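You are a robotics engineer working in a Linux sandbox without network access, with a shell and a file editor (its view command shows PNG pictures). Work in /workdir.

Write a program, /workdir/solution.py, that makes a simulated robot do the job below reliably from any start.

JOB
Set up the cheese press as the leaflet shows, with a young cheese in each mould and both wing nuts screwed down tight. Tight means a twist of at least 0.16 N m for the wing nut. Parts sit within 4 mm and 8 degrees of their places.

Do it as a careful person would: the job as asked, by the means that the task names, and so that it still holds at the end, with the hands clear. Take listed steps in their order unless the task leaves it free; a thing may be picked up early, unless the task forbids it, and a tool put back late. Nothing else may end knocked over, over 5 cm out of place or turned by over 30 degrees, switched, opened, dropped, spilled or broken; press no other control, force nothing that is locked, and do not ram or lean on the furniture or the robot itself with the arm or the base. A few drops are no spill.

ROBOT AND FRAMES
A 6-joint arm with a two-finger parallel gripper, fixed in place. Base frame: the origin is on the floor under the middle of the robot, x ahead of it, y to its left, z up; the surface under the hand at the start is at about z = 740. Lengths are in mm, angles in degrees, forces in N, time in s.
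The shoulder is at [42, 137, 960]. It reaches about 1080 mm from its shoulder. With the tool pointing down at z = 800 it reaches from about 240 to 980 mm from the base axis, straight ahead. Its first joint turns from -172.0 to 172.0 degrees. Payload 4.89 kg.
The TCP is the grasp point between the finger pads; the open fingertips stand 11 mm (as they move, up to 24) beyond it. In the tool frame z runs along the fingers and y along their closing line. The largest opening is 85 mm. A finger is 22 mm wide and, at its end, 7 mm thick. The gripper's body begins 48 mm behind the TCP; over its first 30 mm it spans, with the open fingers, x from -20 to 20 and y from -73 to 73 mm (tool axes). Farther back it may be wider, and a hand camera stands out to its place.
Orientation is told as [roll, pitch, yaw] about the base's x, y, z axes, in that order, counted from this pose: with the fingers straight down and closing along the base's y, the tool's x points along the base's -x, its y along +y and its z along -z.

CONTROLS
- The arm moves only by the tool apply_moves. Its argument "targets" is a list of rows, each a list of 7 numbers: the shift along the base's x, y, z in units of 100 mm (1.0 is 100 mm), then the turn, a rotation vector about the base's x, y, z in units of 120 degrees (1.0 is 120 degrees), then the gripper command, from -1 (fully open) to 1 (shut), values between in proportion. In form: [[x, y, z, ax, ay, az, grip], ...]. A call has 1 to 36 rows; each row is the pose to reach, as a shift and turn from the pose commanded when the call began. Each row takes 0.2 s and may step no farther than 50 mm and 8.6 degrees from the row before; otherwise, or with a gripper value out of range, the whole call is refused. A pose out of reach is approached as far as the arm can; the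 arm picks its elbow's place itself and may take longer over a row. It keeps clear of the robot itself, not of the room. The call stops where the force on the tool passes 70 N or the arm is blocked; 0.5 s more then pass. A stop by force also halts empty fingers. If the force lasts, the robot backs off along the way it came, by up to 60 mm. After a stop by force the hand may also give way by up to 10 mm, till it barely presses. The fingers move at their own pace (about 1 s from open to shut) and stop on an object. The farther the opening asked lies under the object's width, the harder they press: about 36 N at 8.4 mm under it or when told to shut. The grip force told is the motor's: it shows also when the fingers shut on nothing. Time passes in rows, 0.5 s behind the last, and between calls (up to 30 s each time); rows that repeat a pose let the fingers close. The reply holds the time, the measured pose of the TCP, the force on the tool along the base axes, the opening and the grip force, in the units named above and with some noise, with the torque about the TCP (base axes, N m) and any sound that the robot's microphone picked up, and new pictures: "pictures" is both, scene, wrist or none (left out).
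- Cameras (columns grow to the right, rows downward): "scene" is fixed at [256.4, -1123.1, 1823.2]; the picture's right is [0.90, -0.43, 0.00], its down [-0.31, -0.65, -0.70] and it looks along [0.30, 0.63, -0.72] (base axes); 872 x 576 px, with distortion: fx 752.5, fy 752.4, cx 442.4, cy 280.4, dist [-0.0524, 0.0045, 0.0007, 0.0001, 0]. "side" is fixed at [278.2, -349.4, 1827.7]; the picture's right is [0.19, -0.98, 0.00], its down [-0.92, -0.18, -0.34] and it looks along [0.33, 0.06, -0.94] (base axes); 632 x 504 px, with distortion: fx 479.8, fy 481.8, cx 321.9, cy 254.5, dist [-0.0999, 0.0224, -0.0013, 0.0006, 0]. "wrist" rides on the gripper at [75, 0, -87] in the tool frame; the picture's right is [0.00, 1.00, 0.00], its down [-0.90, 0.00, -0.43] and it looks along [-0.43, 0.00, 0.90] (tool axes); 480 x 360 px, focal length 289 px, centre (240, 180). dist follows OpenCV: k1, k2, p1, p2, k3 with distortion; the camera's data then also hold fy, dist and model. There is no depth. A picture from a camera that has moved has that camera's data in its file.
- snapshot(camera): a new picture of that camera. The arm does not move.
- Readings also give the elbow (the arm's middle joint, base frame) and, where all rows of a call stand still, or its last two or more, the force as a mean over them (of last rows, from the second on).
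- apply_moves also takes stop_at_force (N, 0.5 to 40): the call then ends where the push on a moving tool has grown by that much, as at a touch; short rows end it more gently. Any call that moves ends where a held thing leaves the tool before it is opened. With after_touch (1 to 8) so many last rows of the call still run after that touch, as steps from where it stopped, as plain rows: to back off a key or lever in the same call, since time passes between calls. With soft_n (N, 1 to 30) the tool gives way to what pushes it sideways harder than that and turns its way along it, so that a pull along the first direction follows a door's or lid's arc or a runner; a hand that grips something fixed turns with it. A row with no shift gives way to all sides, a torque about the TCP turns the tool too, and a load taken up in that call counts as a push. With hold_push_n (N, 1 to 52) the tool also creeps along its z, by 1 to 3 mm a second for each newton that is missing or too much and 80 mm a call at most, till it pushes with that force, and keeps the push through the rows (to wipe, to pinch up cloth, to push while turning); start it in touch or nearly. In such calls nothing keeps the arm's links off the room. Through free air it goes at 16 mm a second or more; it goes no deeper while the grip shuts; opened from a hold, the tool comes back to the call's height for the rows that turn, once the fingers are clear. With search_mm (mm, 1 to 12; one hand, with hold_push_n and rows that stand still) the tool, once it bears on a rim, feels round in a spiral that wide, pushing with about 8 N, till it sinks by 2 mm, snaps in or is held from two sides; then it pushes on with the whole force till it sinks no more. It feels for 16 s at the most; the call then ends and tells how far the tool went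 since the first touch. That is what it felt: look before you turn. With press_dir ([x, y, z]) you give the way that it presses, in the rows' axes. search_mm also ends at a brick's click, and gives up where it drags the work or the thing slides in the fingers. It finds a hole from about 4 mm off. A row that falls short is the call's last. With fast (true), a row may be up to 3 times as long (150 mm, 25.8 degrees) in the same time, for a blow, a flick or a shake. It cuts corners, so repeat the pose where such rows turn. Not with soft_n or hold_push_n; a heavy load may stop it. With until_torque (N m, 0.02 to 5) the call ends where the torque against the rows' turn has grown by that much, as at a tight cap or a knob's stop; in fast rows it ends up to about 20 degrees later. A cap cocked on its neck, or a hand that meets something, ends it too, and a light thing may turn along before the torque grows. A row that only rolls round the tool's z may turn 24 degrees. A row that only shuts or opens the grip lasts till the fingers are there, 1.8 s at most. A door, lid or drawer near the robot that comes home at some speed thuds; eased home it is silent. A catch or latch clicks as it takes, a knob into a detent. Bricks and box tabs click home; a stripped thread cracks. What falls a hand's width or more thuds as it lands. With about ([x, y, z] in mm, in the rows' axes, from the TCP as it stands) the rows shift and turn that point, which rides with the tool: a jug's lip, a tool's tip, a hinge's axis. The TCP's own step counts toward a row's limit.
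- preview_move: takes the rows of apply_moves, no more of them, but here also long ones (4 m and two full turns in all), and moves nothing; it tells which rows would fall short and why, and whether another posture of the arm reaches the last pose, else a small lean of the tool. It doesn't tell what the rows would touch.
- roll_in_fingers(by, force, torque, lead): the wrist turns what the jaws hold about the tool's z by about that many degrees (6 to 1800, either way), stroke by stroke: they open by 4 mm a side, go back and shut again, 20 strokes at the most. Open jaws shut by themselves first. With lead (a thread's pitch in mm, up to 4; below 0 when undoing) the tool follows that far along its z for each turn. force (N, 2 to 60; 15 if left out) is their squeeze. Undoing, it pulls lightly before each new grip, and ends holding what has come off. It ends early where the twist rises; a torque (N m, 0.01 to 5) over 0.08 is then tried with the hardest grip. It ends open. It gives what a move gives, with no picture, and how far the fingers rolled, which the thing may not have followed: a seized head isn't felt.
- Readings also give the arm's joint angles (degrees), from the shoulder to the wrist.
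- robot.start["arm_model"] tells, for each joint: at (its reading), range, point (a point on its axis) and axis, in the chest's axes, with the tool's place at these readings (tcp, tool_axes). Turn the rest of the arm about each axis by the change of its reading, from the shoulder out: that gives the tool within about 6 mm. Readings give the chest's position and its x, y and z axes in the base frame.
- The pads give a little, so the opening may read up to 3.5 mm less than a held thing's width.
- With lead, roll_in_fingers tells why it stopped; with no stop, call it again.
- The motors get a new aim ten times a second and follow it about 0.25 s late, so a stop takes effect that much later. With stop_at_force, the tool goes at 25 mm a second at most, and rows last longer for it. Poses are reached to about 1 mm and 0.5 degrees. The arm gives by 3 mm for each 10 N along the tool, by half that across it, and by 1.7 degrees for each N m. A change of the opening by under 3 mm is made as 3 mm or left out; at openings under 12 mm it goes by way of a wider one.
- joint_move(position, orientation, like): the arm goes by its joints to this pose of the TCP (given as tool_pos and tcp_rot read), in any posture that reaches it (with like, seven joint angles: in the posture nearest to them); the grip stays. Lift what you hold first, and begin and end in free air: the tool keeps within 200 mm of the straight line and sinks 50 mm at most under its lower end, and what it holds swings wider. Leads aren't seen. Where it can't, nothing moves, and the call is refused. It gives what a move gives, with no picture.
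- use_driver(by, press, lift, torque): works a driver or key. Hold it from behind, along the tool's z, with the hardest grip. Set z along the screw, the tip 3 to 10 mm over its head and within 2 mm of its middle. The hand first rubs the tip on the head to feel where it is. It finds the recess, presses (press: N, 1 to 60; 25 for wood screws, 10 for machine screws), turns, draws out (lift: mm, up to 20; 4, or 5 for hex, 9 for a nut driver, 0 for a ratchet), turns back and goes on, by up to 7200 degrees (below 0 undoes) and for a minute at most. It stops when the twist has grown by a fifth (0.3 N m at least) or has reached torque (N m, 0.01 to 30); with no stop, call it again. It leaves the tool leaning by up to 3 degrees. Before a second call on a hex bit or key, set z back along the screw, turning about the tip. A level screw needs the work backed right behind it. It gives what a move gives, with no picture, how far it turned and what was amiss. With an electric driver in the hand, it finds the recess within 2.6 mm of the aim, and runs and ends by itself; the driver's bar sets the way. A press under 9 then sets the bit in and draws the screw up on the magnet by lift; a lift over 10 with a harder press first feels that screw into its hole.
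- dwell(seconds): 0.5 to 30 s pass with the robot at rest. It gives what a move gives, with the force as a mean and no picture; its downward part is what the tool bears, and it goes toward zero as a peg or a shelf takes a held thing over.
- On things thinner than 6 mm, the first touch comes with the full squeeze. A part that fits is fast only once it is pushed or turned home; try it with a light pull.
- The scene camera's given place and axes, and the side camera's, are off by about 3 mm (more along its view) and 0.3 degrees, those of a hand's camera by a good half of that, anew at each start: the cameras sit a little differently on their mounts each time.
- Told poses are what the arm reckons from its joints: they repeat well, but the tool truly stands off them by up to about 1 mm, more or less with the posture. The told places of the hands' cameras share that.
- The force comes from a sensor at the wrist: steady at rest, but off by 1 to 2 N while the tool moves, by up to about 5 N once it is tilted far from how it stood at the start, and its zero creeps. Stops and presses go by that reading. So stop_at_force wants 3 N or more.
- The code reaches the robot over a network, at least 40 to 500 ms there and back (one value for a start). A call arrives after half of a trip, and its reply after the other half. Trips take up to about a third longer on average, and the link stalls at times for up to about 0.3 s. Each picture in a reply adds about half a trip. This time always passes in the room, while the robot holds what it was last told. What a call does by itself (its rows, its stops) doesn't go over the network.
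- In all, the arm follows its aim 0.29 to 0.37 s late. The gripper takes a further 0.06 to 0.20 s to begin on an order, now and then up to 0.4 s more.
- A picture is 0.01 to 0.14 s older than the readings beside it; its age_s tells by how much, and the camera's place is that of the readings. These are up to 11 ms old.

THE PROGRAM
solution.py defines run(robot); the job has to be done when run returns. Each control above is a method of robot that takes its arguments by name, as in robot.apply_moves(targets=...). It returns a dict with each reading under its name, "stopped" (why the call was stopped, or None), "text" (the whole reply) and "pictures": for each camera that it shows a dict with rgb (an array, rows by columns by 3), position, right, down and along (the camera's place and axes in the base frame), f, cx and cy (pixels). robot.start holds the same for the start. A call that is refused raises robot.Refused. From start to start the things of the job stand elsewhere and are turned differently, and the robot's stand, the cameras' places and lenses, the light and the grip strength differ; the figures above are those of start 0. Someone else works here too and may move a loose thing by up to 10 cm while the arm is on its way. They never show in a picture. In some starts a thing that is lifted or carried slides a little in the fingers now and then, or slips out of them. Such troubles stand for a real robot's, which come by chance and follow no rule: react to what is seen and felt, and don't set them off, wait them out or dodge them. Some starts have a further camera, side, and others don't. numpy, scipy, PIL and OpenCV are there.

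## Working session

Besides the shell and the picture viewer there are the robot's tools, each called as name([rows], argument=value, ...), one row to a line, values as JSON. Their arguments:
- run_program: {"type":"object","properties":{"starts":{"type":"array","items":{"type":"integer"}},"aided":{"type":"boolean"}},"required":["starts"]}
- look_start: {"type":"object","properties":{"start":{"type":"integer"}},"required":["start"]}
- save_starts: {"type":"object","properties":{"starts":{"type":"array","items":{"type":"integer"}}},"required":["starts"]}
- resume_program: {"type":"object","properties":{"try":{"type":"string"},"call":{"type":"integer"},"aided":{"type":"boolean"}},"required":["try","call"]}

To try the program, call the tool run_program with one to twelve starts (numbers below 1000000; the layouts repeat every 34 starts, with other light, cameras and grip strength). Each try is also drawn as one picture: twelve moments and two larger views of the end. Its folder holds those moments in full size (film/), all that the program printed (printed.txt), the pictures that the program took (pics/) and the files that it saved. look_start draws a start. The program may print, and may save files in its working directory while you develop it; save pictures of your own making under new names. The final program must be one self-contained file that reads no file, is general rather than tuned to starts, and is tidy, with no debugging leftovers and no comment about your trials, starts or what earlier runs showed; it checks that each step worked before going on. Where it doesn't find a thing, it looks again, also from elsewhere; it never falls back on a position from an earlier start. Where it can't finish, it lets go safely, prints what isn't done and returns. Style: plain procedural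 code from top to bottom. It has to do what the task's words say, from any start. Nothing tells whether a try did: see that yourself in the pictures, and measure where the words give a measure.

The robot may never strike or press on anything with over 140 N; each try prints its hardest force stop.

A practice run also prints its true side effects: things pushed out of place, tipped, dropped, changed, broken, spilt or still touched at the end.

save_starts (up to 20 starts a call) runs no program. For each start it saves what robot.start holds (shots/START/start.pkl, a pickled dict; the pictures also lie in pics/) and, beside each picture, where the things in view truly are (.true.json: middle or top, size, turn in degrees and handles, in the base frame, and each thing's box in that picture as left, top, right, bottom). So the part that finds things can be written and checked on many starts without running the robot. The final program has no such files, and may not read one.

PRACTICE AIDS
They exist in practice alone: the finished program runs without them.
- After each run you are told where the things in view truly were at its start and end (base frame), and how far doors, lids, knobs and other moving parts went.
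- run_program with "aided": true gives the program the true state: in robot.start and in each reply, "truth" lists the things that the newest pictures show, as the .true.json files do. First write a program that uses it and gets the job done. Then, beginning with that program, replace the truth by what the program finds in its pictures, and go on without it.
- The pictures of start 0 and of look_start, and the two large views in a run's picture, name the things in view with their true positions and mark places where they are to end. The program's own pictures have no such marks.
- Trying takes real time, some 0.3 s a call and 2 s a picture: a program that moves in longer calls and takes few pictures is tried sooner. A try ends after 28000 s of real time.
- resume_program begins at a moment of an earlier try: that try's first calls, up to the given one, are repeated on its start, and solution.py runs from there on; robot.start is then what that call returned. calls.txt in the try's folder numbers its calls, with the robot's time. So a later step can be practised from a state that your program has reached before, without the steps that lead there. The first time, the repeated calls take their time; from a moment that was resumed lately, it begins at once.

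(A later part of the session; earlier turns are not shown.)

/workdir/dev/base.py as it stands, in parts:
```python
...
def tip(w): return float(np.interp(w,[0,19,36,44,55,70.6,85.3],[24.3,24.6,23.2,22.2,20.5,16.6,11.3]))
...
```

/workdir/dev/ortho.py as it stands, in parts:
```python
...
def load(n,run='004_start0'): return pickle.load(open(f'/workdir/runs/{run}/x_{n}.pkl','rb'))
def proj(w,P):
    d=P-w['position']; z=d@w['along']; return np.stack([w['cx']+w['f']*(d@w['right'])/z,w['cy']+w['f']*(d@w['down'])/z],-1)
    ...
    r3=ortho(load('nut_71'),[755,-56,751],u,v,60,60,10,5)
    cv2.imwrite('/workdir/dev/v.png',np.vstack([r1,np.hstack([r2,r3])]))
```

run_program(starts=[1,2,4,8,9,13,17,18,20,22,28,30], aided=true)

```text
start 1: the program ran to its end; ended at 27 s after 20 calls; force stops 0; side effects: none; picture: runs/009_start1/film.png
truly, at the start (base frame, mm): cheese press slate middle [773.0, 294.0, 834.0], turned -87.0 degrees; whey tray middle [515.0, 298.0, 750.0], turned -25.0 degrees; cheese mould middle [617.0, 485.0, 775.0], turned 46.0 degrees; young cheese middle [816.0, 503.0, 760.0], turned 155.0 degrees; beech follower middle [910.0, 620.0, 768.0], turned -32.0 degrees; press spring middle [762.0, 586.0, 756.0], turned -58.0 degrees; cheese mould middle [537.0, 132.0, 775.0], turned -14.0 degrees; young cheese middle [736.0, 30.0, 760.0], turned 119.0 degrees; beech follower middle [589.0, 16.0, 768.0], turned 83.0 degrees; press spring middle [739.0, -96.0, 756.0], turned -16.0 degrees; oak press bar middle [896.0, 220.0, 748.0], turned -96.0 degrees; wing nut middle [651.0, 639.0, 749.0], turned 62.0 degrees; wing nut middle [874.0, -113.0, 749.0], turned 134.0 degrees
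truly, at the end (base frame, mm): cheese press slate middle [773.0, 294.0, 834.0], turned -87.0 degrees; whey tray middle [515.0, 298.0, 750.0], turned -25.0 degrees; cheese mould middle [617.0, 485.0, 775.0], turned 46.0 degrees; young cheese middle [816.0, 503.0, 760.0], turned 155.0 degrees; beech follower middle [910.0, 620.0, 768.0], turned -32.0 degrees; press spring middle [762.0, 586.0, 756.0], turned -58.0 degrees; cheese mould middle [537.0, 132.0, 775.0], turned -14.0 degrees; young cheese middle [736.0, 30.0, 760.0], turned 119.0 degrees; beech follower middle [589.0, 16.0, 768.0], turned 83.0 degrees; press spring middle [739.0, -96.0, 756.0], turned -16.0 degrees; oak press bar middle [896.0, 220.0, 748.0], turned -96.0 degrees; wing nut middle [651.0, 639.0, 749.0], turned 62.0 degrees; wing nut middle [874.0, -113.0, 749.0], turned 134.0 degrees
 grip 0 26.9 [768.8, 269.6, 999.8] [-0.3, 0.3, 80.1] F [-0.1, 0.0, -0.1] T [0.0, -0.01, 0.0] w 0.0 26.0

start 2: the program ran to its end; ended at 27 s after 20 calls; force stops 0; side effects: none; picture: runs/009_start2/film.png
truly, at the start (base frame, mm): cheese press slate middle [739.0, 261.0, 834.0], turned -88.0 degrees; whey tray middle [498.0, 192.0, 750.0], turned 20.0 degrees; cheese mould middle [626.0, 508.0, 775.0], turned 18.0 degrees; young cheese middle [805.0, 561.0, 760.0], turned 49.0 degrees; beech follower middle [483.0, 377.0, 768.0], turned 126.0 degrees; press spring middle [643.0, 437.0, 756.0], turned 112.0 degrees; cheese mould middle [614.0, -43.0, 775.0], turned -44.0 degrees; young cheese middle [751.0, 66.0, 760.0], turned -14.0 degrees; beech follower middle [584.0, 74.0, 768.0], turned 175.0 degrees; press spring middle [621.0, -137.0, 756.0], turned 101.0 degrees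; oak press bar middle [887.0, 336.0, 748.0], turned -80.0 degrees; wing nut middle [770.0, 462.0, 749.0], turned -91.0 degrees; wing nut middle [785.0, -65.0, 749.0], turned 127.0 degrees
truly, at the end (base frame, mm): cheese press slate middle [739.0, 261.0, 834.0], turned -88.0 degrees; whey tray middle [498.0, 192.0, 750.0], turned 20.0 degrees; cheese mould middle [626.0, 508.0, 775.0], turned 18.0 degrees; young cheese middle [805.0, 561.0, 760.0], turned 49.0 degrees; beech follower middle [483.0, 377.0, 768.0], turned 126.0 degrees; press spring middle [643.0, 437.0, 756.0], turned 112.0 degrees; cheese mould middle [614.0, -43.0, 775.0], turned -44.0 degrees; young cheese middle [751.0, 66.0, 760.0], turned -14.0 degrees; beech follower middle [584.0, 74.0, 768.0], turned 175.0 degrees; press spring middle [621.0, -137.0, 756.0], turned 101.0 degrees; oak press bar middle [887.0, 336.0, 748.0], turned -80.0 degrees; wing nut middle [770.0, 462.0, 749.0], turned -91.0 degrees; wing nut middle [785.0, -65.0, 749.0], turned 127.0 degrees; cheese press leaflet middle [944.0, -63.0, 873.0], turned -85.0 degrees
 grip 0 26.5 [734.3, 236.4, 999.3] [-0.1, -0.1, 80.1] F [-0.6, 0.0, -0.3] T [-0.04, -0.09, 0.01] w 0.0 26.6

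start 4: the program ran to its end; ended at 30 s after 20 calls; force stops 0; side effects: none; picture: runs/009_start4/film.png
truly, at the start (base frame, mm): cheese press slate middle [664.0, 289.0, 834.0], turned -90.0 degrees; whey tray middle [432.0, 270.0, 750.0], turned 63.0 degrees; cheese mould middle [421.0, 490.0, 775.0], turned 172.0 degrees; young cheese middle [641.0, 561.0, 760.0], turned -101.0 degrees; beech follower middle [853.0, 556.0, 768.0], turned 154.0 degrees; press spring middle [781.0, 354.0, 756.0], turned 94.0 degrees; cheese mould middle [439.0, -3.0, 775.0], turned 54.0 degrees; young cheese middle [765.0, -90.0, 760.0], turned 49.0 degrees; beech follower middle [601.0, 6.0, 768.0], turned 63.0 degrees; press spring middle [663.0, 15.0, 756.0], turned 95.0 degrees; oak press bar middle [780.0, 135.0, 748.0], turned -92.0 degrees; wing nut middle [926.0, 400.0, 749.0], turned -131.0 degrees; wing nut middle [574.0, 119.0, 749.0], turned 8.0 degrees; cheese press leaflet middle [930.0, -75.0, 873.0], turned -89.0 degrees
truly, at the end (base frame, mm): cheese press slate middle [664.0, 289.0, 834.0], turned -90.0 degrees; whey tray middle [432.0, 270.0, 750.0], turned 63.0 degrees; cheese mould middle [421.0, 490.0, 775.0], turned 172.0 degrees; young cheese middle [641.0, 561.0, 760.0], turned -101.0 degrees; beech follower middle [853.0, 556.0, 768.0], turned 154.0 degrees; press spring middle [781.0, 354.0, 756.0], turned 94.0 degrees; cheese mould middle [439.0, -3.0, 775.0], turned 54.0 degrees; young cheese middle [765.0, -90.0, 760.0], turned 49.0 degrees; beech follower middle [601.0, 6.0, 768.0], turned 63.0 degrees; press spring middle [663.0, 15.0, 756.0], turned 95.0 degrees; oak press bar middle [780.0, 135.0,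 748.0], turned -92.0 degrees; wing nut middle [926.0, 400.0, 749.0], turned -131.0 degrees; wing nut middle [574.0, 119.0, 749.0], turned 8.0 degrees
 grip 0 29.4 [659.8, 263.6, 1000.3] [0.0, -0.2, 80.2] F [-0.6, 0.3, -0.7] T [-0.04, -0.07, -0.01] w 0.0 30.8

start 8: the program ran to its end; ended at 26 s after 20 calls; force stops 0; side effects: none; picture: runs/009_start8/film.png
truly, at the start (base frame, mm): cheese press slate middle [723.0, 250.0, 834.0], turned -90.0 degrees; whey tray middle [466.0, 213.0, 750.0], turned 6.0 degrees; cheese mould middle [588.0, 409.0, 775.0], turned -126.0 degrees; young cheese middle [791.0, 468.0, 760.0], turned 0.0 degrees; beech follower middle [581.0, 563.0, 768.0], turned -142.0 degrees; press spring middle [881.0, 238.0, 756.0], turned 59.0 degrees; cheese mould middle [689.0, -8.0, 775.0], turned 99.0 degrees; young cheese middle [808.0, -31.0, 760.0], turned -86.0 degrees; beech follower middle [598.0, 29.0, 768.0], turned -178.0 degrees; press spring middle [604.0, 139.0, 756.0], turned -151.0 degrees; oak press bar middle [827.0, 240.0, 748.0], turned -91.0 degrees; wing nut middle [902.0, 414.0, 749.0], turned 39.0 degrees; wing nut middle [601.0, -37.0, 749.0], turned 176.0 degrees
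truly, at the end (base frame, mm): cheese press slate middle [723.0, 250.0, 834.0], turned -90.0 degrees; whey tray middle [466.0, 213.0, 750.0], turned 6.0 degrees; cheese mould middle [588.0, 409.0, 775.0], turned -126.0 degrees; young cheese middle [791.0, 468.0, 760.0], turned 0.0 degrees; beech follower middle [581.0, 563.0, 768.0], turned -142.0 degrees; press spring middle [881.0, 238.0, 756.0], turned 59.0 degrees; cheese mould middle [689.0, -8.0, 775.0], turned 99.0 degrees; young cheese middle [808.0, -31.0, 760.0], turned -86.0 degrees; beech follower middle [598.0, 29.0, 768.0], turned -178.0 degrees; press spring middle [604.0, 139.0, 756.0], turned -151.0 degrees; oak press bar middle [827.0, 240.0, 748.0], turned -91.0 degrees; wing nut middle [902.0, 414.0, 749.0], turned 39.0 degrees; wing nut middle [601.0, -37.0, 749.0], turned 176.0 degrees; cheese press leaflet middle [1010.0, -75.0, 873.0], turned -87.0 degrees
 grip 0 25.6 [718.9, 225.1, 999.7] [-0.1, 0.0, 79.9] F [0.1, 0.3, 0.2] T [-0.07, 0.02, 0.03] w 0.0 31.0

start 9: the program ran to its end; ended at 29 s after 20 calls; force stops 0; side effects: none; picture: runs/009_start9/film.png
truly, at the start (base frame, mm): cheese press slate middle [689.0, 226.0, 834.0], turned -89.0 degrees; whey tray middle [501.0, 357.0, 750.0], turned -90.0 degrees; cheese mould middle [695.0, 623.0, 775.0], turned -123.0 degrees; young cheese middle [999.0, 333.0, 760.0], turned -17.0 degrees; beech follower middle [945.0, 211.0, 768.0], turned 69.0 degrees; press spring middle [870.0, 454.0, 756.0], turned 119.0 degrees; cheese mould middle [756.0, -5.0, 775.0], turned 100.0 degrees; young cheese middle [497.0, 90.0, 760.0], turned -153.0 degrees; beech follower middle [500.0, 186.0, 768.0], turned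 -43.0 degrees; press spring middle [664.0, -98.0, 756.0], turned 174.0 degrees; oak press bar middle [811.0, 268.0, 748.0], turned -92.0 degrees; wing nut middle [690.0, 445.0, 749.0], turned 97.0 degrees; wing nut middle [845.0, 79.0, 749.0], turned 98.0 degrees
truly, at the end (base frame, mm): cheese press slate middle [689.0, 226.0, 834.0], turned -89.0 degrees; whey tray middle [501.0, 357.0, 750.0], turned -90.0 degrees; cheese mould middle [695.0, 623.0, 775.0], turned -123.0 degrees; young cheese middle [999.0, 333.0, 760.0], turned -17.0 degrees; beech follower middle [945.0, 211.0, 768.0], turned 69.0 degrees; press spring middle [870.0, 454.0, 756.0], turned 119.0 degrees; cheese mould middle [756.0, -5.0, 775.0], turned 100.0 degrees; young cheese middle [497.0, 90.0, 760.0], turned -153.0 degrees; beech follower middle [500.0, 186.0, 768.0], turned -43.0 degrees; press spring middle [664.0, -98.0, 756.0], turned 174.0 degrees; oak press bar middle [811.0, 268.0, 748.0], turned -92.0 degrees; wing nut middle [690.0, 445.0, 749.0], turned 97.0 degrees; wing nut middle [845.0, 79.0, 749.0], turned 98.0 degrees; cheese press leaflet middle [979.0, -62.0, 873.0], turned -91.0 degrees
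 grip 0 28.7 [684.5, 201.7, 1000.2] [0.0, 0.1, 79.8] F [0.2, 0.4, -0.5] T [-0.07, 0.05, 0.01] w 0.0 21.1

start 13: the program ran to its end; ended at 27 s after 20 calls; force stops 0; side effects: none; picture: runs/009_start13/film.png
truly, at the start (base frame, mm): cheese press slate middle [778.0, 348.0, 834.0], turned -84.0 degrees; whey tray middle [583.0, 323.0, 750.0], turned -88.0 degrees; cheese mould middle [739.0, 571.0, 775.0], turned -144.0 degrees; young cheese middle [520.0, 472.0, 760.0], turned 133.0 degrees; beech follower middle [903.0, 561.0, 768.0], turned -91.0 degrees; press spring middle [908.0, 644.0, 756.0], turned -14.0 degrees; cheese mould middle [731.0, 67.0, 775.0], turned 169.0 degrees; young cheese middle [622.0, 76.0, 760.0], turned -72.0 degrees; beech follower middle [762.0, -61.0, 768.0], turned 51.0 degrees; press spring middle [656.0, 176.0, 756.0], turned -138.0 degrees; oak press bar middle [905.0, 369.0, 748.0], turned -91.0 degrees; wing nut middle [739.0, 676.0, 749.0], turned -166.0 degrees; wing nut middle [876.0, 149.0, 749.0], turned 1.0 degrees
truly, at the end (base frame, mm): cheese press slate middle [778.0, 348.0, 834.0], turned -84.0 degrees; whey tray middle [583.0, 323.0, 750.0], turned -88.0 degrees; cheese mould middle [739.0, 571.0, 775.0], turned -144.0 degrees; young cheese middle [520.0, 472.0, 760.0], turned 133.0 degrees; beech follower middle [903.0, 561.0, 768.0], turned -91.0 degrees; press spring middle [908.0, 644.0, 756.0], turned -14.0 degrees; cheese mould middle [731.0, 67.0, 775.0], turned 169.0 degrees; young cheese middle [622.0, 76.0, 760.0], turned -72.0 degrees; beech follower middle [762.0, -61.0, 768.0], turned 51.0 degrees; press spring middle [656.0, 176.0, 756.0], turned -138.0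 degrees; oak press bar middle [905.0, 369.0, 748.0], turned -91.0 degrees; wing nut middle [739.0, 676.0, 749.0], turned -166.0 degrees; wing nut middle [876.0, 149.0, 749.0], turned 1.0 degrees; cheese press leaflet middle [1042.0, 51.0, 873.0], turned -89.0 degrees
 grip 0 26.6 [773.7, 323.8, 999.9] [0.2, -0.1, 79.9] F [0.0, -0.1, 0.5] T [0.01, 0.01, -0.01] w 0.0 32.4

start 17: the program ran to its end; ended at 28 s after 20 calls; force stops 0; side effects: none; picture: runs/009_start17/film.png
truly, at the start (base frame, mm): cheese press slate middle [792.0, 176.0, 834.0], turned -88.0 degrees; whey tray middle [499.0, 78.0, 750.0], turned 105.0 degrees; cheese mould middle [635.0, 249.0, 775.0], turned -22.0 degrees; young cheese middle [811.0, 396.0, 760.0], turned -125.0 degrees; beech follower middle [693.0, 639.0, 768.0], turned -105.0 degrees; press spring middle [716.0, 412.0, 756.0], turned -107.0 degrees; cheese mould middle [680.0, -154.0, 775.0], turned -53.0 degrees; young cheese middle [546.0, -159.0, 760.0], turned -168.0 degrees; beech follower middle [803.0, -38.0, 768.0], turned -42.0 degrees; press spring middle [924.0, 142.0, 756.0], turned 50.0 degrees; oak press bar middle [912.0, 547.0, 748.0], turned -86.0 degrees; wing nut middle [777.0, 480.0, 749.0], turned 122.0 degrees; wing nut middle [650.0, 88.0, 749.0], turned -97.0 degrees
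truly, at the end (base frame, mm): cheese press slate middle [792.0, 176.0, 834.0], turned -88.0 degrees; whey tray middle [499.0, 78.0, 750.0], turned 105.0 degrees; cheese mould middle [635.0, 249.0, 775.0], turned -22.0 degrees; young cheese middle [811.0, 396.0, 760.0], turned -125.0 degrees; beech follower middle [693.0, 639.0, 768.0], turned -105.0 degrees; press spring middle [716.0, 412.0, 756.0], turned -107.0 degrees; cheese mould middle [680.0, -154.0, 775.0], turned -53.0 degrees; young cheese middle [546.0, -159.0, 760.0], turned -168.0 degrees; beech follower middle [803.0, -38.0, 768.0], turned -42.0 degrees; press spring middle [924.0, 142.0, 756.0], turned 50.0 degrees; oak press bar middle [912.0, 547.0, 748.0], turned -86.0 degrees; wing nut middle [777.0, 480.0, 749.0], turned 122.0 degrees; wing nut middle [650.0, 88.0, 749.0], turned -97.0 degrees; cheese press leaflet middle [1039.0, -107.0, 873.0], turned -86.0 degrees
 grip 0 28.1 [787.4, 151.8, 999.8] [0.1, -0.1, 79.8] F [-0.1, 0.1, 0.8] T [0.0, 0.01, 0.0] w 0.0 20.4

start 18: the program ran to its end; ended at 33 s after 20 calls; force stops 0; side effects: none; picture: runs/009_start18/film.png
truly, at the start (base frame, mm): cheese press slate middle [739.0, 376.0, 834.0], turned -91.0 degrees; whey tray middle [559.0, 412.0, 750.0], turned 102.0 degrees; cheese mould middle [734.0, 660.0, 775.0], turned 170.0 degrees; young cheese middle [538.0, 577.0, 760.0], turned -42.0 degrees; beech follower middle [923.0, 600.0, 768.0], turned 63.0 degrees; press spring middle [608.0, 624.0, 756.0], turned -22.0 degrees; cheese mould middle [745.0, 21.0, 775.0], turned 81.0 degrees; young cheese middle [756.0, 152.0, 760.0], turned -76.0 degrees; beech follower middle [615.0, 22.0, 768.0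], turned 10.0 degrees; press spring middle [583.0, 194.0, 756.0], turned 72.0 degrees; oak press bar middle [839.0, 365.0, 748.0], turned -89.0 degrees; wing nut middle [964.0, 357.0, 749.0], turned 104.0 degrees; wing nut middle [474.0, 141.0, 749.0], turned 169.0 degrees
truly, at the end (base frame, mm): cheese press slate middle [739.0, 376.0, 834.0], turned -91.0 degrees; whey tray middle [559.0, 412.0, 750.0], turned 102.0 degrees; cheese mould middle [734.0, 660.0, 775.0], turned 170.0 degrees; young cheese middle [538.0, 577.0, 760.0], turned -42.0 degrees; beech follower middle [923.0, 600.0, 768.0], turned 63.0 degrees; press spring middle [608.0, 624.0, 756.0], turned -22.0 degrees; cheese mould middle [745.0, 21.0, 775.0], turned 81.0 degrees; young cheese middle [756.0, 152.0, 760.0], turned -76.0 degrees; beech follower middle [615.0, 22.0, 768.0], turned 10.0 degrees; press spring middle [583.0, 194.0, 756.0], turned 72.0 degrees; oak press bar middle [839.0, 365.0, 748.0], turned -89.0 degrees; wing nut middle [964.0, 357.0, 749.0], turned 104.0 degrees; wing nut middle [474.0, 141.0, 749.0], turned 169.0 degrees; cheese press leaflet middle [984.0, 82.0, 873.0], turned -91.0 degrees
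 grip 0 33.0 [734.4, 351.3, 1000.1] [0.1, 0.4, 80.0] F [0.2, 0.3, 0.2] T [-0.04, 0.03, -0.01] w 0.0 17.5

start 20: the program ran to its end; ended at 29 s after 20 calls; force stops 0; side effects: none; picture: runs/009_start20/film.png
truly, at the start (base frame, mm): cheese press slate middle [673.0, 350.0, 834.0], turned -90.0 degrees; whey tray middle [455.0, 444.0, 750.0], turned -105.0 degrees; cheese mould middle [452.0, 615.0, 775.0], turned 152.0 degrees; young cheese middle [638.0, 670.0, 760.0], turned 82.0 degrees; beech follower middle [895.0, 557.0, 768.0], turned -68.0 degrees; press spring middle [614.0, 576.0, 756.0], turned -154.0 degrees; cheese mould middle [413.0, 268.0, 775.0], turned 142.0 degrees; young cheese middle [681.0, 135.0, 760.0], turned -105.0 degrees; beech follower middle [498.0, 18.0, 768.0], turned 169.0 degrees; press spring middle [566.0, 35.0, 756.0], turned 48.0 degrees; oak press bar middle [911.0, 314.0, 748.0], turned -145.0 degrees; wing nut middle [565.0, 346.0, 749.0], turned 101.0 degrees; wing nut middle [677.0, 61.0, 749.0], turned -79.0 degrees; cheese press leaflet middle [887.0, -14.0, 873.0], turned -91.0 degrees
truly, at the end (base frame, mm): cheese press slate middle [673.0, 350.0, 834.0], turned -90.0 degrees; whey tray middle [455.0, 444.0, 750.0], turned -105.0 degrees; cheese mould middle [452.0, 615.0, 775.0], turned 152.0 degrees; young cheese middle [638.0, 670.0, 760.0], turned 82.0 degrees; beech follower middle [895.0, 557.0, 768.0], turned -68.0 degrees; press spring middle [614.0, 576.0, 756.0], turned -154.0 degrees; cheese mould middle [413.0, 268.0, 775.0], turned 142.0 degrees; young cheese middle [681.0, 135.0, 760.0], turned -105.0 degrees; beech follower middle [498.0, 18.0, 768.0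], turned 169.0 degrees; press spring middle [566.0, 35.0, 756.0], turned 48.0 degrees; oak press bar middle [911.0, 314.0, 748.0], turned -145.0 degrees; wing nut middle [565.0, 346.0, 749.0], turned 101.0 degrees; wing nut middle [677.0, 61.0, 749.0], turned -79.0 degrees; cheese press leaflet middle [887.0, -14.0, 873.0], turned -91.0 degrees
 grip 0 28.5 [668.1, 325.3, 1000.2] [-0.1, 0.0, 79.9] F [-0.2, 0.3, 0.3] T [-0.03, -0.01, 0.02] w 0.0 28.5

start 22: the program ran to its end; ended at 34 s after 20 calls; force stops 0; side effects: none; picture: runs/009_start22/film.png
truly, at the start (base frame, mm): cheese press slate middle [807.0, 244.0, 834.0], turned -93.0 degrees; whey tray middle [586.0, 263.0, 750.0], turned -126.0 degrees; cheese mould middle [601.0, 465.0, 775.0], turned 165.0 degrees; young cheese middle [729.0, 553.0, 760.0], turned -118.0 degrees; beech follower middle [995.0, 516.0, 768.0], turned -58.0 degrees; press spring middle [793.0, 683.0, 756.0], turned -136.0 degrees; cheese mould middle [608.0, 76.0, 775.0], turned 167.0 degrees; young cheese middle [842.0, -155.0, 760.0], turned -90.0 degrees; beech follower middle [709.0, 54.0, 768.0], turned 88.0 degrees; press spring middle [810.0, -7.0, 756.0], turned -125.0 degrees; oak press bar middle [939.0, 303.0, 748.0], turned -88.0 degrees; wing nut middle [779.0, 478.0, 749.0], turned -76.0 degrees; wing nut middle [860.0, 47.0, 749.0], turned -107.0 degrees
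truly, at the end (base frame, mm): cheese press slate middle [807.0, 244.0, 834.0], turned -93.0 degrees; whey tray middle [586.0, 263.0, 750.0], turned -126.0 degrees; cheese mould middle [601.0, 465.0, 775.0], turned 165.0 degrees; young cheese middle [729.0, 553.0, 760.0], turned -118.0 degrees; beech follower middle [995.0, 516.0, 768.0], turned -58.0 degrees; press spring middle [793.0, 683.0, 756.0], turned -136.0 degrees; cheese mould middle [608.0, 76.0, 775.0], turned 167.0 degrees; young cheese middle [842.0, -155.0, 760.0], turned -90.0 degrees; beech follower middle [709.0, 54.0, 768.0], turned 88.0 degrees; press spring middle [810.0, -7.0, 756.0], turned -125.0 degrees; oak press bar middle [939.0, 303.0, 748.0], turned -88.0 degrees; wing nut middle [779.0, 478.0, 749.0], turned -76.0 degrees; wing nut middle [860.0, 47.0, 749.0], turned -107.0 degrees; cheese press leaflet middle [1092.0, 68.0, 873.0], turned -85.0 degrees
 grip 0 33.9 [802.7, 219.6, 999.8] [-0.1, -0.1, 79.6] F [-0.2, -0.1, 0.1] T [0.01, -0.01, 0.0] w 0.0 20.2

start 28: the program ran to its end; ended at 29 s after 20 calls; force stops 0; side effects: none; picture: runs/009_start28/film.png
truly, at the start (base frame, mm): cheese press slate middle [673.0, 300.0, 834.0], turned -90.0 degrees; whey tray middle [448.0, 167.0, 750.0], turned 1.0 degrees; cheese mould middle [490.0, 440.0, 775.0], turned -70.0 degrees; young cheese middle [439.0, 561.0, 760.0], turned -149.0 degrees; beech follower middle [877.0, 417.0, 768.0], turned -176.0 degrees; press spring middle [542.0, 365.0, 756.0], turned 50.0 degrees; cheese mould middle [604.0, 39.0, 775.0], turned 36.0 degrees; young cheese middle [465.0, 6.0, 760.0], turned -90.0 degrees; beech follower middle [739.0, 103.0, 768.0],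 turned 13.0 degrees; press spring middle [506.0, -66.0, 756.0], turned 19.0 degrees; oak press bar middle [837.0, 626.0, 748.0], turned -127.0 degrees; wing nut middle [682.0, 629.0, 749.0], turned 52.0 degrees; wing nut middle [819.0, 330.0, 749.0], turned 107.0 degrees
truly, at the end (base frame, mm): cheese press slate middle [673.0, 300.0, 834.0], turned -90.0 degrees; whey tray middle [448.0, 167.0, 750.0], turned 1.0 degrees; cheese mould middle [490.0, 440.0, 775.0], turned -70.0 degrees; young cheese middle [439.0, 561.0, 760.0], turned -149.0 degrees; beech follower middle [877.0, 417.0, 768.0], turned -176.0 degrees; press spring middle [542.0, 365.0, 756.0], turned 50.0 degrees; cheese mould middle [604.0, 39.0, 775.0], turned 36.0 degrees; young cheese middle [465.0, 6.0, 760.0], turned -90.0 degrees; beech follower middle [739.0, 103.0, 768.0], turned 13.0 degrees; press spring middle [506.0, -66.0, 756.0], turned 19.0 degrees; oak press bar middle [837.0, 626.0, 748.0], turned -127.0 degrees; wing nut middle [682.0, 629.0, 749.0], turned 52.0 degrees; wing nut middle [819.0, 330.0, 749.0], turned 107.0 degrees; cheese press leaflet middle [903.0, -40.0, 873.0], turned -91.0 degrees
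 grip 0 29.2 [668.3, 275.2, 1000.3] [-0.2, -0.1, 80.0] F [0.6, 0.9, -0.4] T [-0.13, 0.09, -0.02] w 0.0 21.5

start 30: the program ran to its end; ended at 30 s after 20 calls; force stops 0; side effects: none; picture: runs/009_start30/film.png
truly, at the start (base frame, mm): cheese press slate middle [781.0, 267.0, 834.0], turned -85.0 degrees; whey tray middle [543.0, 293.0, 750.0], turned 42.0 degrees; cheese mould middle [996.0, 499.0, 775.0], turned 118.0 degrees; young cheese middle [832.0, 460.0, 760.0], turned -165.0 degrees; beech follower middle [951.0, 361.0, 768.0], turned -173.0 degrees; press spring middle [620.0, 468.0, 756.0], turned -129.0 degrees; cheese mould middle [700.0, 38.0, 775.0], turned -32.0 degrees; young cheese middle [713.0, -72.0, 760.0], turned 144.0 degrees; beech follower middle [545.0, 125.0, 768.0], turned -95.0 degrees; press spring middle [661.0, 138.0, 756.0], turned 141.0 degrees; oak press bar middle [888.0, 250.0, 748.0], turned -90.0 degrees; wing nut middle [951.0, 239.0, 749.0], turned -13.0 degrees; wing nut middle [742.0, -167.0, 749.0], turned 57.0 degrees
truly, at the end (base frame, mm): cheese press slate middle [781.0, 267.0, 834.0], turned -85.0 degrees; whey tray middle [543.0, 293.0, 750.0], turned 42.0 degrees; cheese mould middle [996.0, 499.0, 775.0], turned 118.0 degrees; young cheese middle [832.0, 460.0, 760.0], turned -165.0 degrees; beech follower middle [951.0, 361.0, 768.0], turned -173.0 degrees; press spring middle [620.0, 468.0, 756.0], turned -129.0 degrees; cheese mould middle [700.0, 38.0, 775.0], turned -32.0 degrees; young cheese middle [713.0, -72.0, 760.0], turned 144.0 degrees; beech follower middle [545.0, 125.0, 768.0], turned -95.0 degrees; press spring middle [661.0, 138.0, 756.0],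 turned 141.0 degrees; oak press bar middle [888.0, 250.0, 748.0], turned -90.0 degrees; wing nut middle [951.0, 239.0, 749.0], turned -13.0 degrees; wing nut middle [742.0, -167.0, 749.0], turned 57.0 degrees; cheese press leaflet middle [1063.0, -29.0, 873.0], turned -91.0 degrees
 grip 0 29.4 [776.7, 242.7, 1000.3] [0.2, 0.0, 79.8] F [0.3, 0.0, 0.1] T [0.01, 0.05, 0.0] w 0.0 22.9
```

```bash
cd /workdir/runs; ls -d * | tr '\n' ' '; for d in $(ls -d * | tail -12); do echo $d $(stat -c %y $d/x_s0.pkl $d/film.png | cut -c12-19) $(awk '{print $NF}' $d/printed.txt); done
```

```text
003_start0 004_start0 005_start0 006_start0 007_start0 008_start0 009_start1 009_start13 009_start17 009_start18 009_start2 009_start20 009_start22 009_start28 009_start30 009_start4 009_start8 009_start9 009_start1 09:02:17 00:00:00 26.0
009_start13 09:02:43 00:00:00 32.4
009_start17 09:02:19 00:00:00 20.4
009_start18 09:01:55 00:00:00 17.5
009_start2 09:02:41 00:00:00 26.6
009_start20 09:01:55 00:00:00 28.5
009_start22 09:02:19 00:00:00 20.2
009_start28 09:02:14 00:00:00 21.5
009_start30 09:02:44 00:00:00 22.9
009_start4 09:01:56 00:00:00 30.8
009_start8 09:01:55 00:00:00 31.0
009_start9 09:02:40 00:00:00 21.1
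```

```bash
cd /workdir
cat > dev/col.py <<'E'
import sys; sys.path.insert(0,'/workdir/dev')
from ortho import *
def feat(rgb):
    l=np.log(cv2.GaussianBlur(rgb.astype(np.float32),(0,0),.8)+12); return np.dstack([l[...,1],l[...,0]-l[...,1],l[...,2]-l[...,1]])
pl=np.full((700,1400,3),255,np.uint8); rng=np.random.default_rng(0)
col={'slate':(0,0,0),'tray':(150,150,150),'mould':(255,0,0),'cheese':(0,200,200),'follower':(0,140,255),'spring':(255,0,255),'bar':(0,40,120),'nut':(0,160,0),'table':(0,0,255)}
for d in sorted(glob.glob('/workdir/runs/009_*')):
    T=pickle.load(open(d+'/x_start.pkl','rb'))['truth']; ms=[]
    for n in ['s0','s1','s2','s3','s4','s5','c0','c2']:
        w=pickle.load(open(f'{d}/x_{n}.pkl','rb')); F=feat(w['rgb']); m=np.median(F[:215].reshape(-1,3),0); ms.append(m); F-=m
        def plot(P,k):
            q=proj(w,P).astype(int); q=q[(q>0).all(1)&(q<[480,215]).all(1)]
            for L,a,b in F[q[:,1],q[:,0]]:
                cv2.circle(pl,(int(250+a*600),int(250-b*330)),1,col[k],-1); cv2.circle(pl,(int(1100+L*250),int(250-b*330)),1,col[k],-1)
        c0=np.array(T[0]['centre']); P=np.c_[rng.uniform(330,950,60),c0[1]+rng.uniform(-200,420,60),np.full(60,740)]
        P=P[np.all([np.hypot(*(P[:,:2]-t['centre'][:2]).T)>t['size'][0]/2+60 for t in T],0)]; plot(P,'table')
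        for t in T:
            k=t['name'].split()[-1]
            if k=='leaflet': continue
            r={'slate':30,'tray':30,'mould':22,'cheese':18,'follower':9,'spring':5,'bar':10,'nut':3}[k]; c=np.array(t['centre'],float)
            if k=='slate': c[2]=760
            if k=='nut': c[:2]+=5*np.array([-np.sin(np.radians(t['yaw'])),np.cos(np.radians(t['yaw']))])
            plot(c+rng.uniform(-r,r,(5,3))*[1,1,.5],k)
    print(d[-8:],np.round(np.mean(ms,0),2),np.round(np.std(ms,0),2))
for v in np.arange(-1.2,.7,.2): cv2.putText(pl,f'{v:.1f}',(2,int(254-v*330)),0,.4,(0,0,0))
for v in np.arange(-.4,.8,.1): cv2.putText(pl,f'{v:.1f}',(int(240+v*600),690),0,.4,(0,0,0))
for v in np.arange(-1.5,1.2,.25): cv2.putText(pl,f'{v:.2f}',(int(1085+v*250),690),0,.4,(0,0,0))
cv2.imwrite('/workdir/dev/v.png',pl)
E
python3 dev/col.py
```

```text
9_start1 [ 5.02  0.05 -0.13] [0.05 0.   0.01]
_start13 [ 5.04  0.05 -0.08] [0.07 0.   0.  ]
_start17 [ 5.    0.06 -0.12] [0.07 0.   0.01]
_start18 [ 5.03  0.07 -0.13] [0.08 0.   0.01]
9_start2 [ 5.04  0.05 -0.13] [0.08 0.   0.01]
_start20 [ 5.17  0.04 -0.13] [0.07 0.   0.01]
_start22 [ 5.08  0.08 -0.12] [0.07 0.01 0.01]
_start28 [ 4.96  0.07 -0.14] [0.07 0.   0.01]
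_start30 [ 5.16  0.09 -0.17] [0.07 0.01 0.01]
9_start4 [ 5.16  0.07 -0.17] [0.06 0.   0.01]
9_start8 [ 5.04  0.07 -0.16] [0.07 0.   0.01]
9_start9 [ 4.96  0.05 -0.1 ] [0.09 0.   0.  ]
```

View /workdir/dev/v.png

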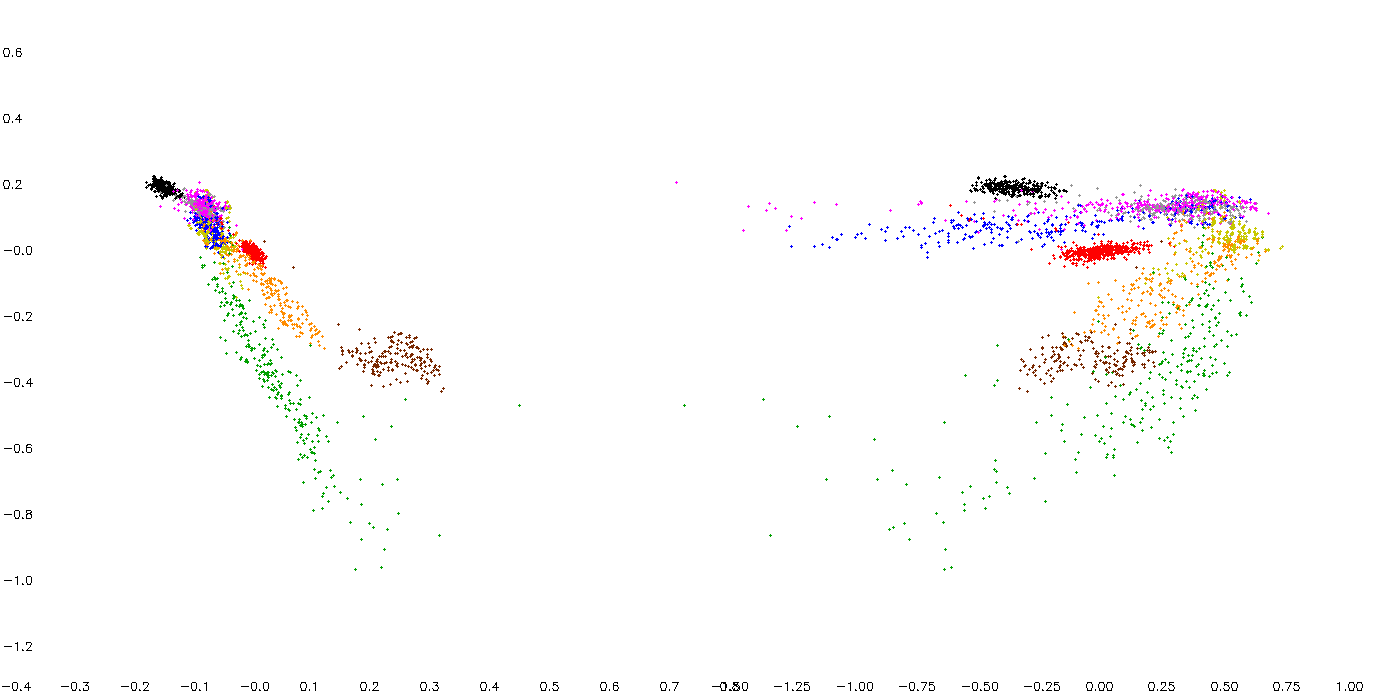

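```bash
cd /workdir; ls; ls dev runs; cat dev/base.py
```

```text
dev
pics
runs
shots
solution.py
start0
dev:
base.py
c0.pkl
col.py
e1.py
e2.py
e3.py
e4.py
e5.py
e6.py
e7.py
m0.png
m12.png
m18.png
m24.png
m30.png
m6.png
meas.py
meas2.py
mont.py
ortho.py
reach.py
summ.py
tile.py
v.png

runs:
003_start0
004_start0
005_start0
006_start0
007_start0
008_start0
009_start1
009_start13
009_start17
009_start18
009_start2
009_start20
009_start22
009_start28
009_start30
009_start4
009_start8
009_start9
import numpy as np, cv2, pickle
from scipy.spatial.transform import Rotation as Rot
R0=np.diag([-1.,1.,-1.])
def rpy(r,p,y): return Rot.from_euler('xyz',[r,p,y],degrees=True).as_matrix()@R0
class A: pass
S=A()
def note(r):
    S.last=r; S.p=np.array(r['tool_pos'],float); S.R=rpy(*r['tcp_rot']); return r
def init(robot):
    S.robot=robot; note(robot.start); S.g=-1.0; S.n=0
def gcmd(w): return float(np.clip(1-2*w/85.,-1,1))
def rows_to(p,R,g,step=40,ang=7,p0=None,Rs=None):
    d=np.array(p,float)-S.p; rv=Rot.from_matrix(R@S.R.T).as_rotvec(degrees=True)
    n=int(max(1,np.ceil(np.linalg.norm(d)/step),np.ceil(np.linalg.norm(rv)/ang)))
    return [list(d*k/n/100)+list(rv*k/n/120)+[g] for k in range(1,n+1)]
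def go(p,R=None,w=None,step=40,ang=7,hold=1,**kw):
    R=S.R if R is None else R
    if w is not None: S.g=gcmd(w)
    while True:
        rows=rows_to(p,R,S.g,step,ang)
        if len(rows)+hold<=36:
            return note(S.robot.apply_moves(targets=rows+[rows[-1]]*hold,**kw))
        r=note(S.robot.apply_moves(targets=rows[:30],**{k:v for k,v in kw.items() if k!='pictures'}))
        if r['stopped']: return r
def snap(name,cam='wrist'):
    r=S.robot.snapshot(camera=cam)
    d=dict(r['pictures'][cam]); d['tool_pos']=S.p.copy(); d['R']=S.R.copy(); d['opening']=S.last['opening']; d['truth']=r.get('truth')
    pickle.dump(d,open(f'x_{name}.pkl','wb')); cv2.imwrite(f'x_{name}.png',d['rgb'][:,:,::-1]); return d
def things(robot,name): return [t for t in robot.start['truth'] if t['name']==name]
def tip(w): return float(np.interp(w,[0,19,36,44,55,70.6,85.3],[24.3,24.6,23.2,22.2,20.5,16.6,11.3]))
def err(p,R): return np.array(p)-S.p, Rot.from_matrix(R@S.R.T).as_rotvec(degrees=True)
def exact(p,R,tag=''):
    go(p,R)
    for i in range(5):
        d,a=err(p,R)
        if np.abs(d[:2]).max()<.35 and np.abs(a).max()<.35: break
        go(p,R)
def say(t):
    r=S.last; print(t,r['time_s'],r['tool_pos'],r['tcp_rot'],'F',r['contact_force'],'T',r['torque'],'w',r['opening'],r['finger_force'],(r['stopped'] or '')[:60],r.get('sound',''),flush=True)
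def grip(w):
    S.g=gcmd(w); note(S.robot.apply_moves(targets=[[0]*6+[S.g]]*3)); say(f' grip {w}')
def turn_to(p,yaw):
    y=S.last['tcp_rot'][2]
    if abs(yaw-y)>150: go((S.p+p)/2,rpy(0,0,(y+yaw)/2))
    go(p,rpy(0,0,yaw))
def rise(z): go([S.p[0],S.p[1],z])
def down(z,f=4):
    go([S.p[0],S.p[1],z],step=3,hold=0,stop_at_force=f); say(' down')
```

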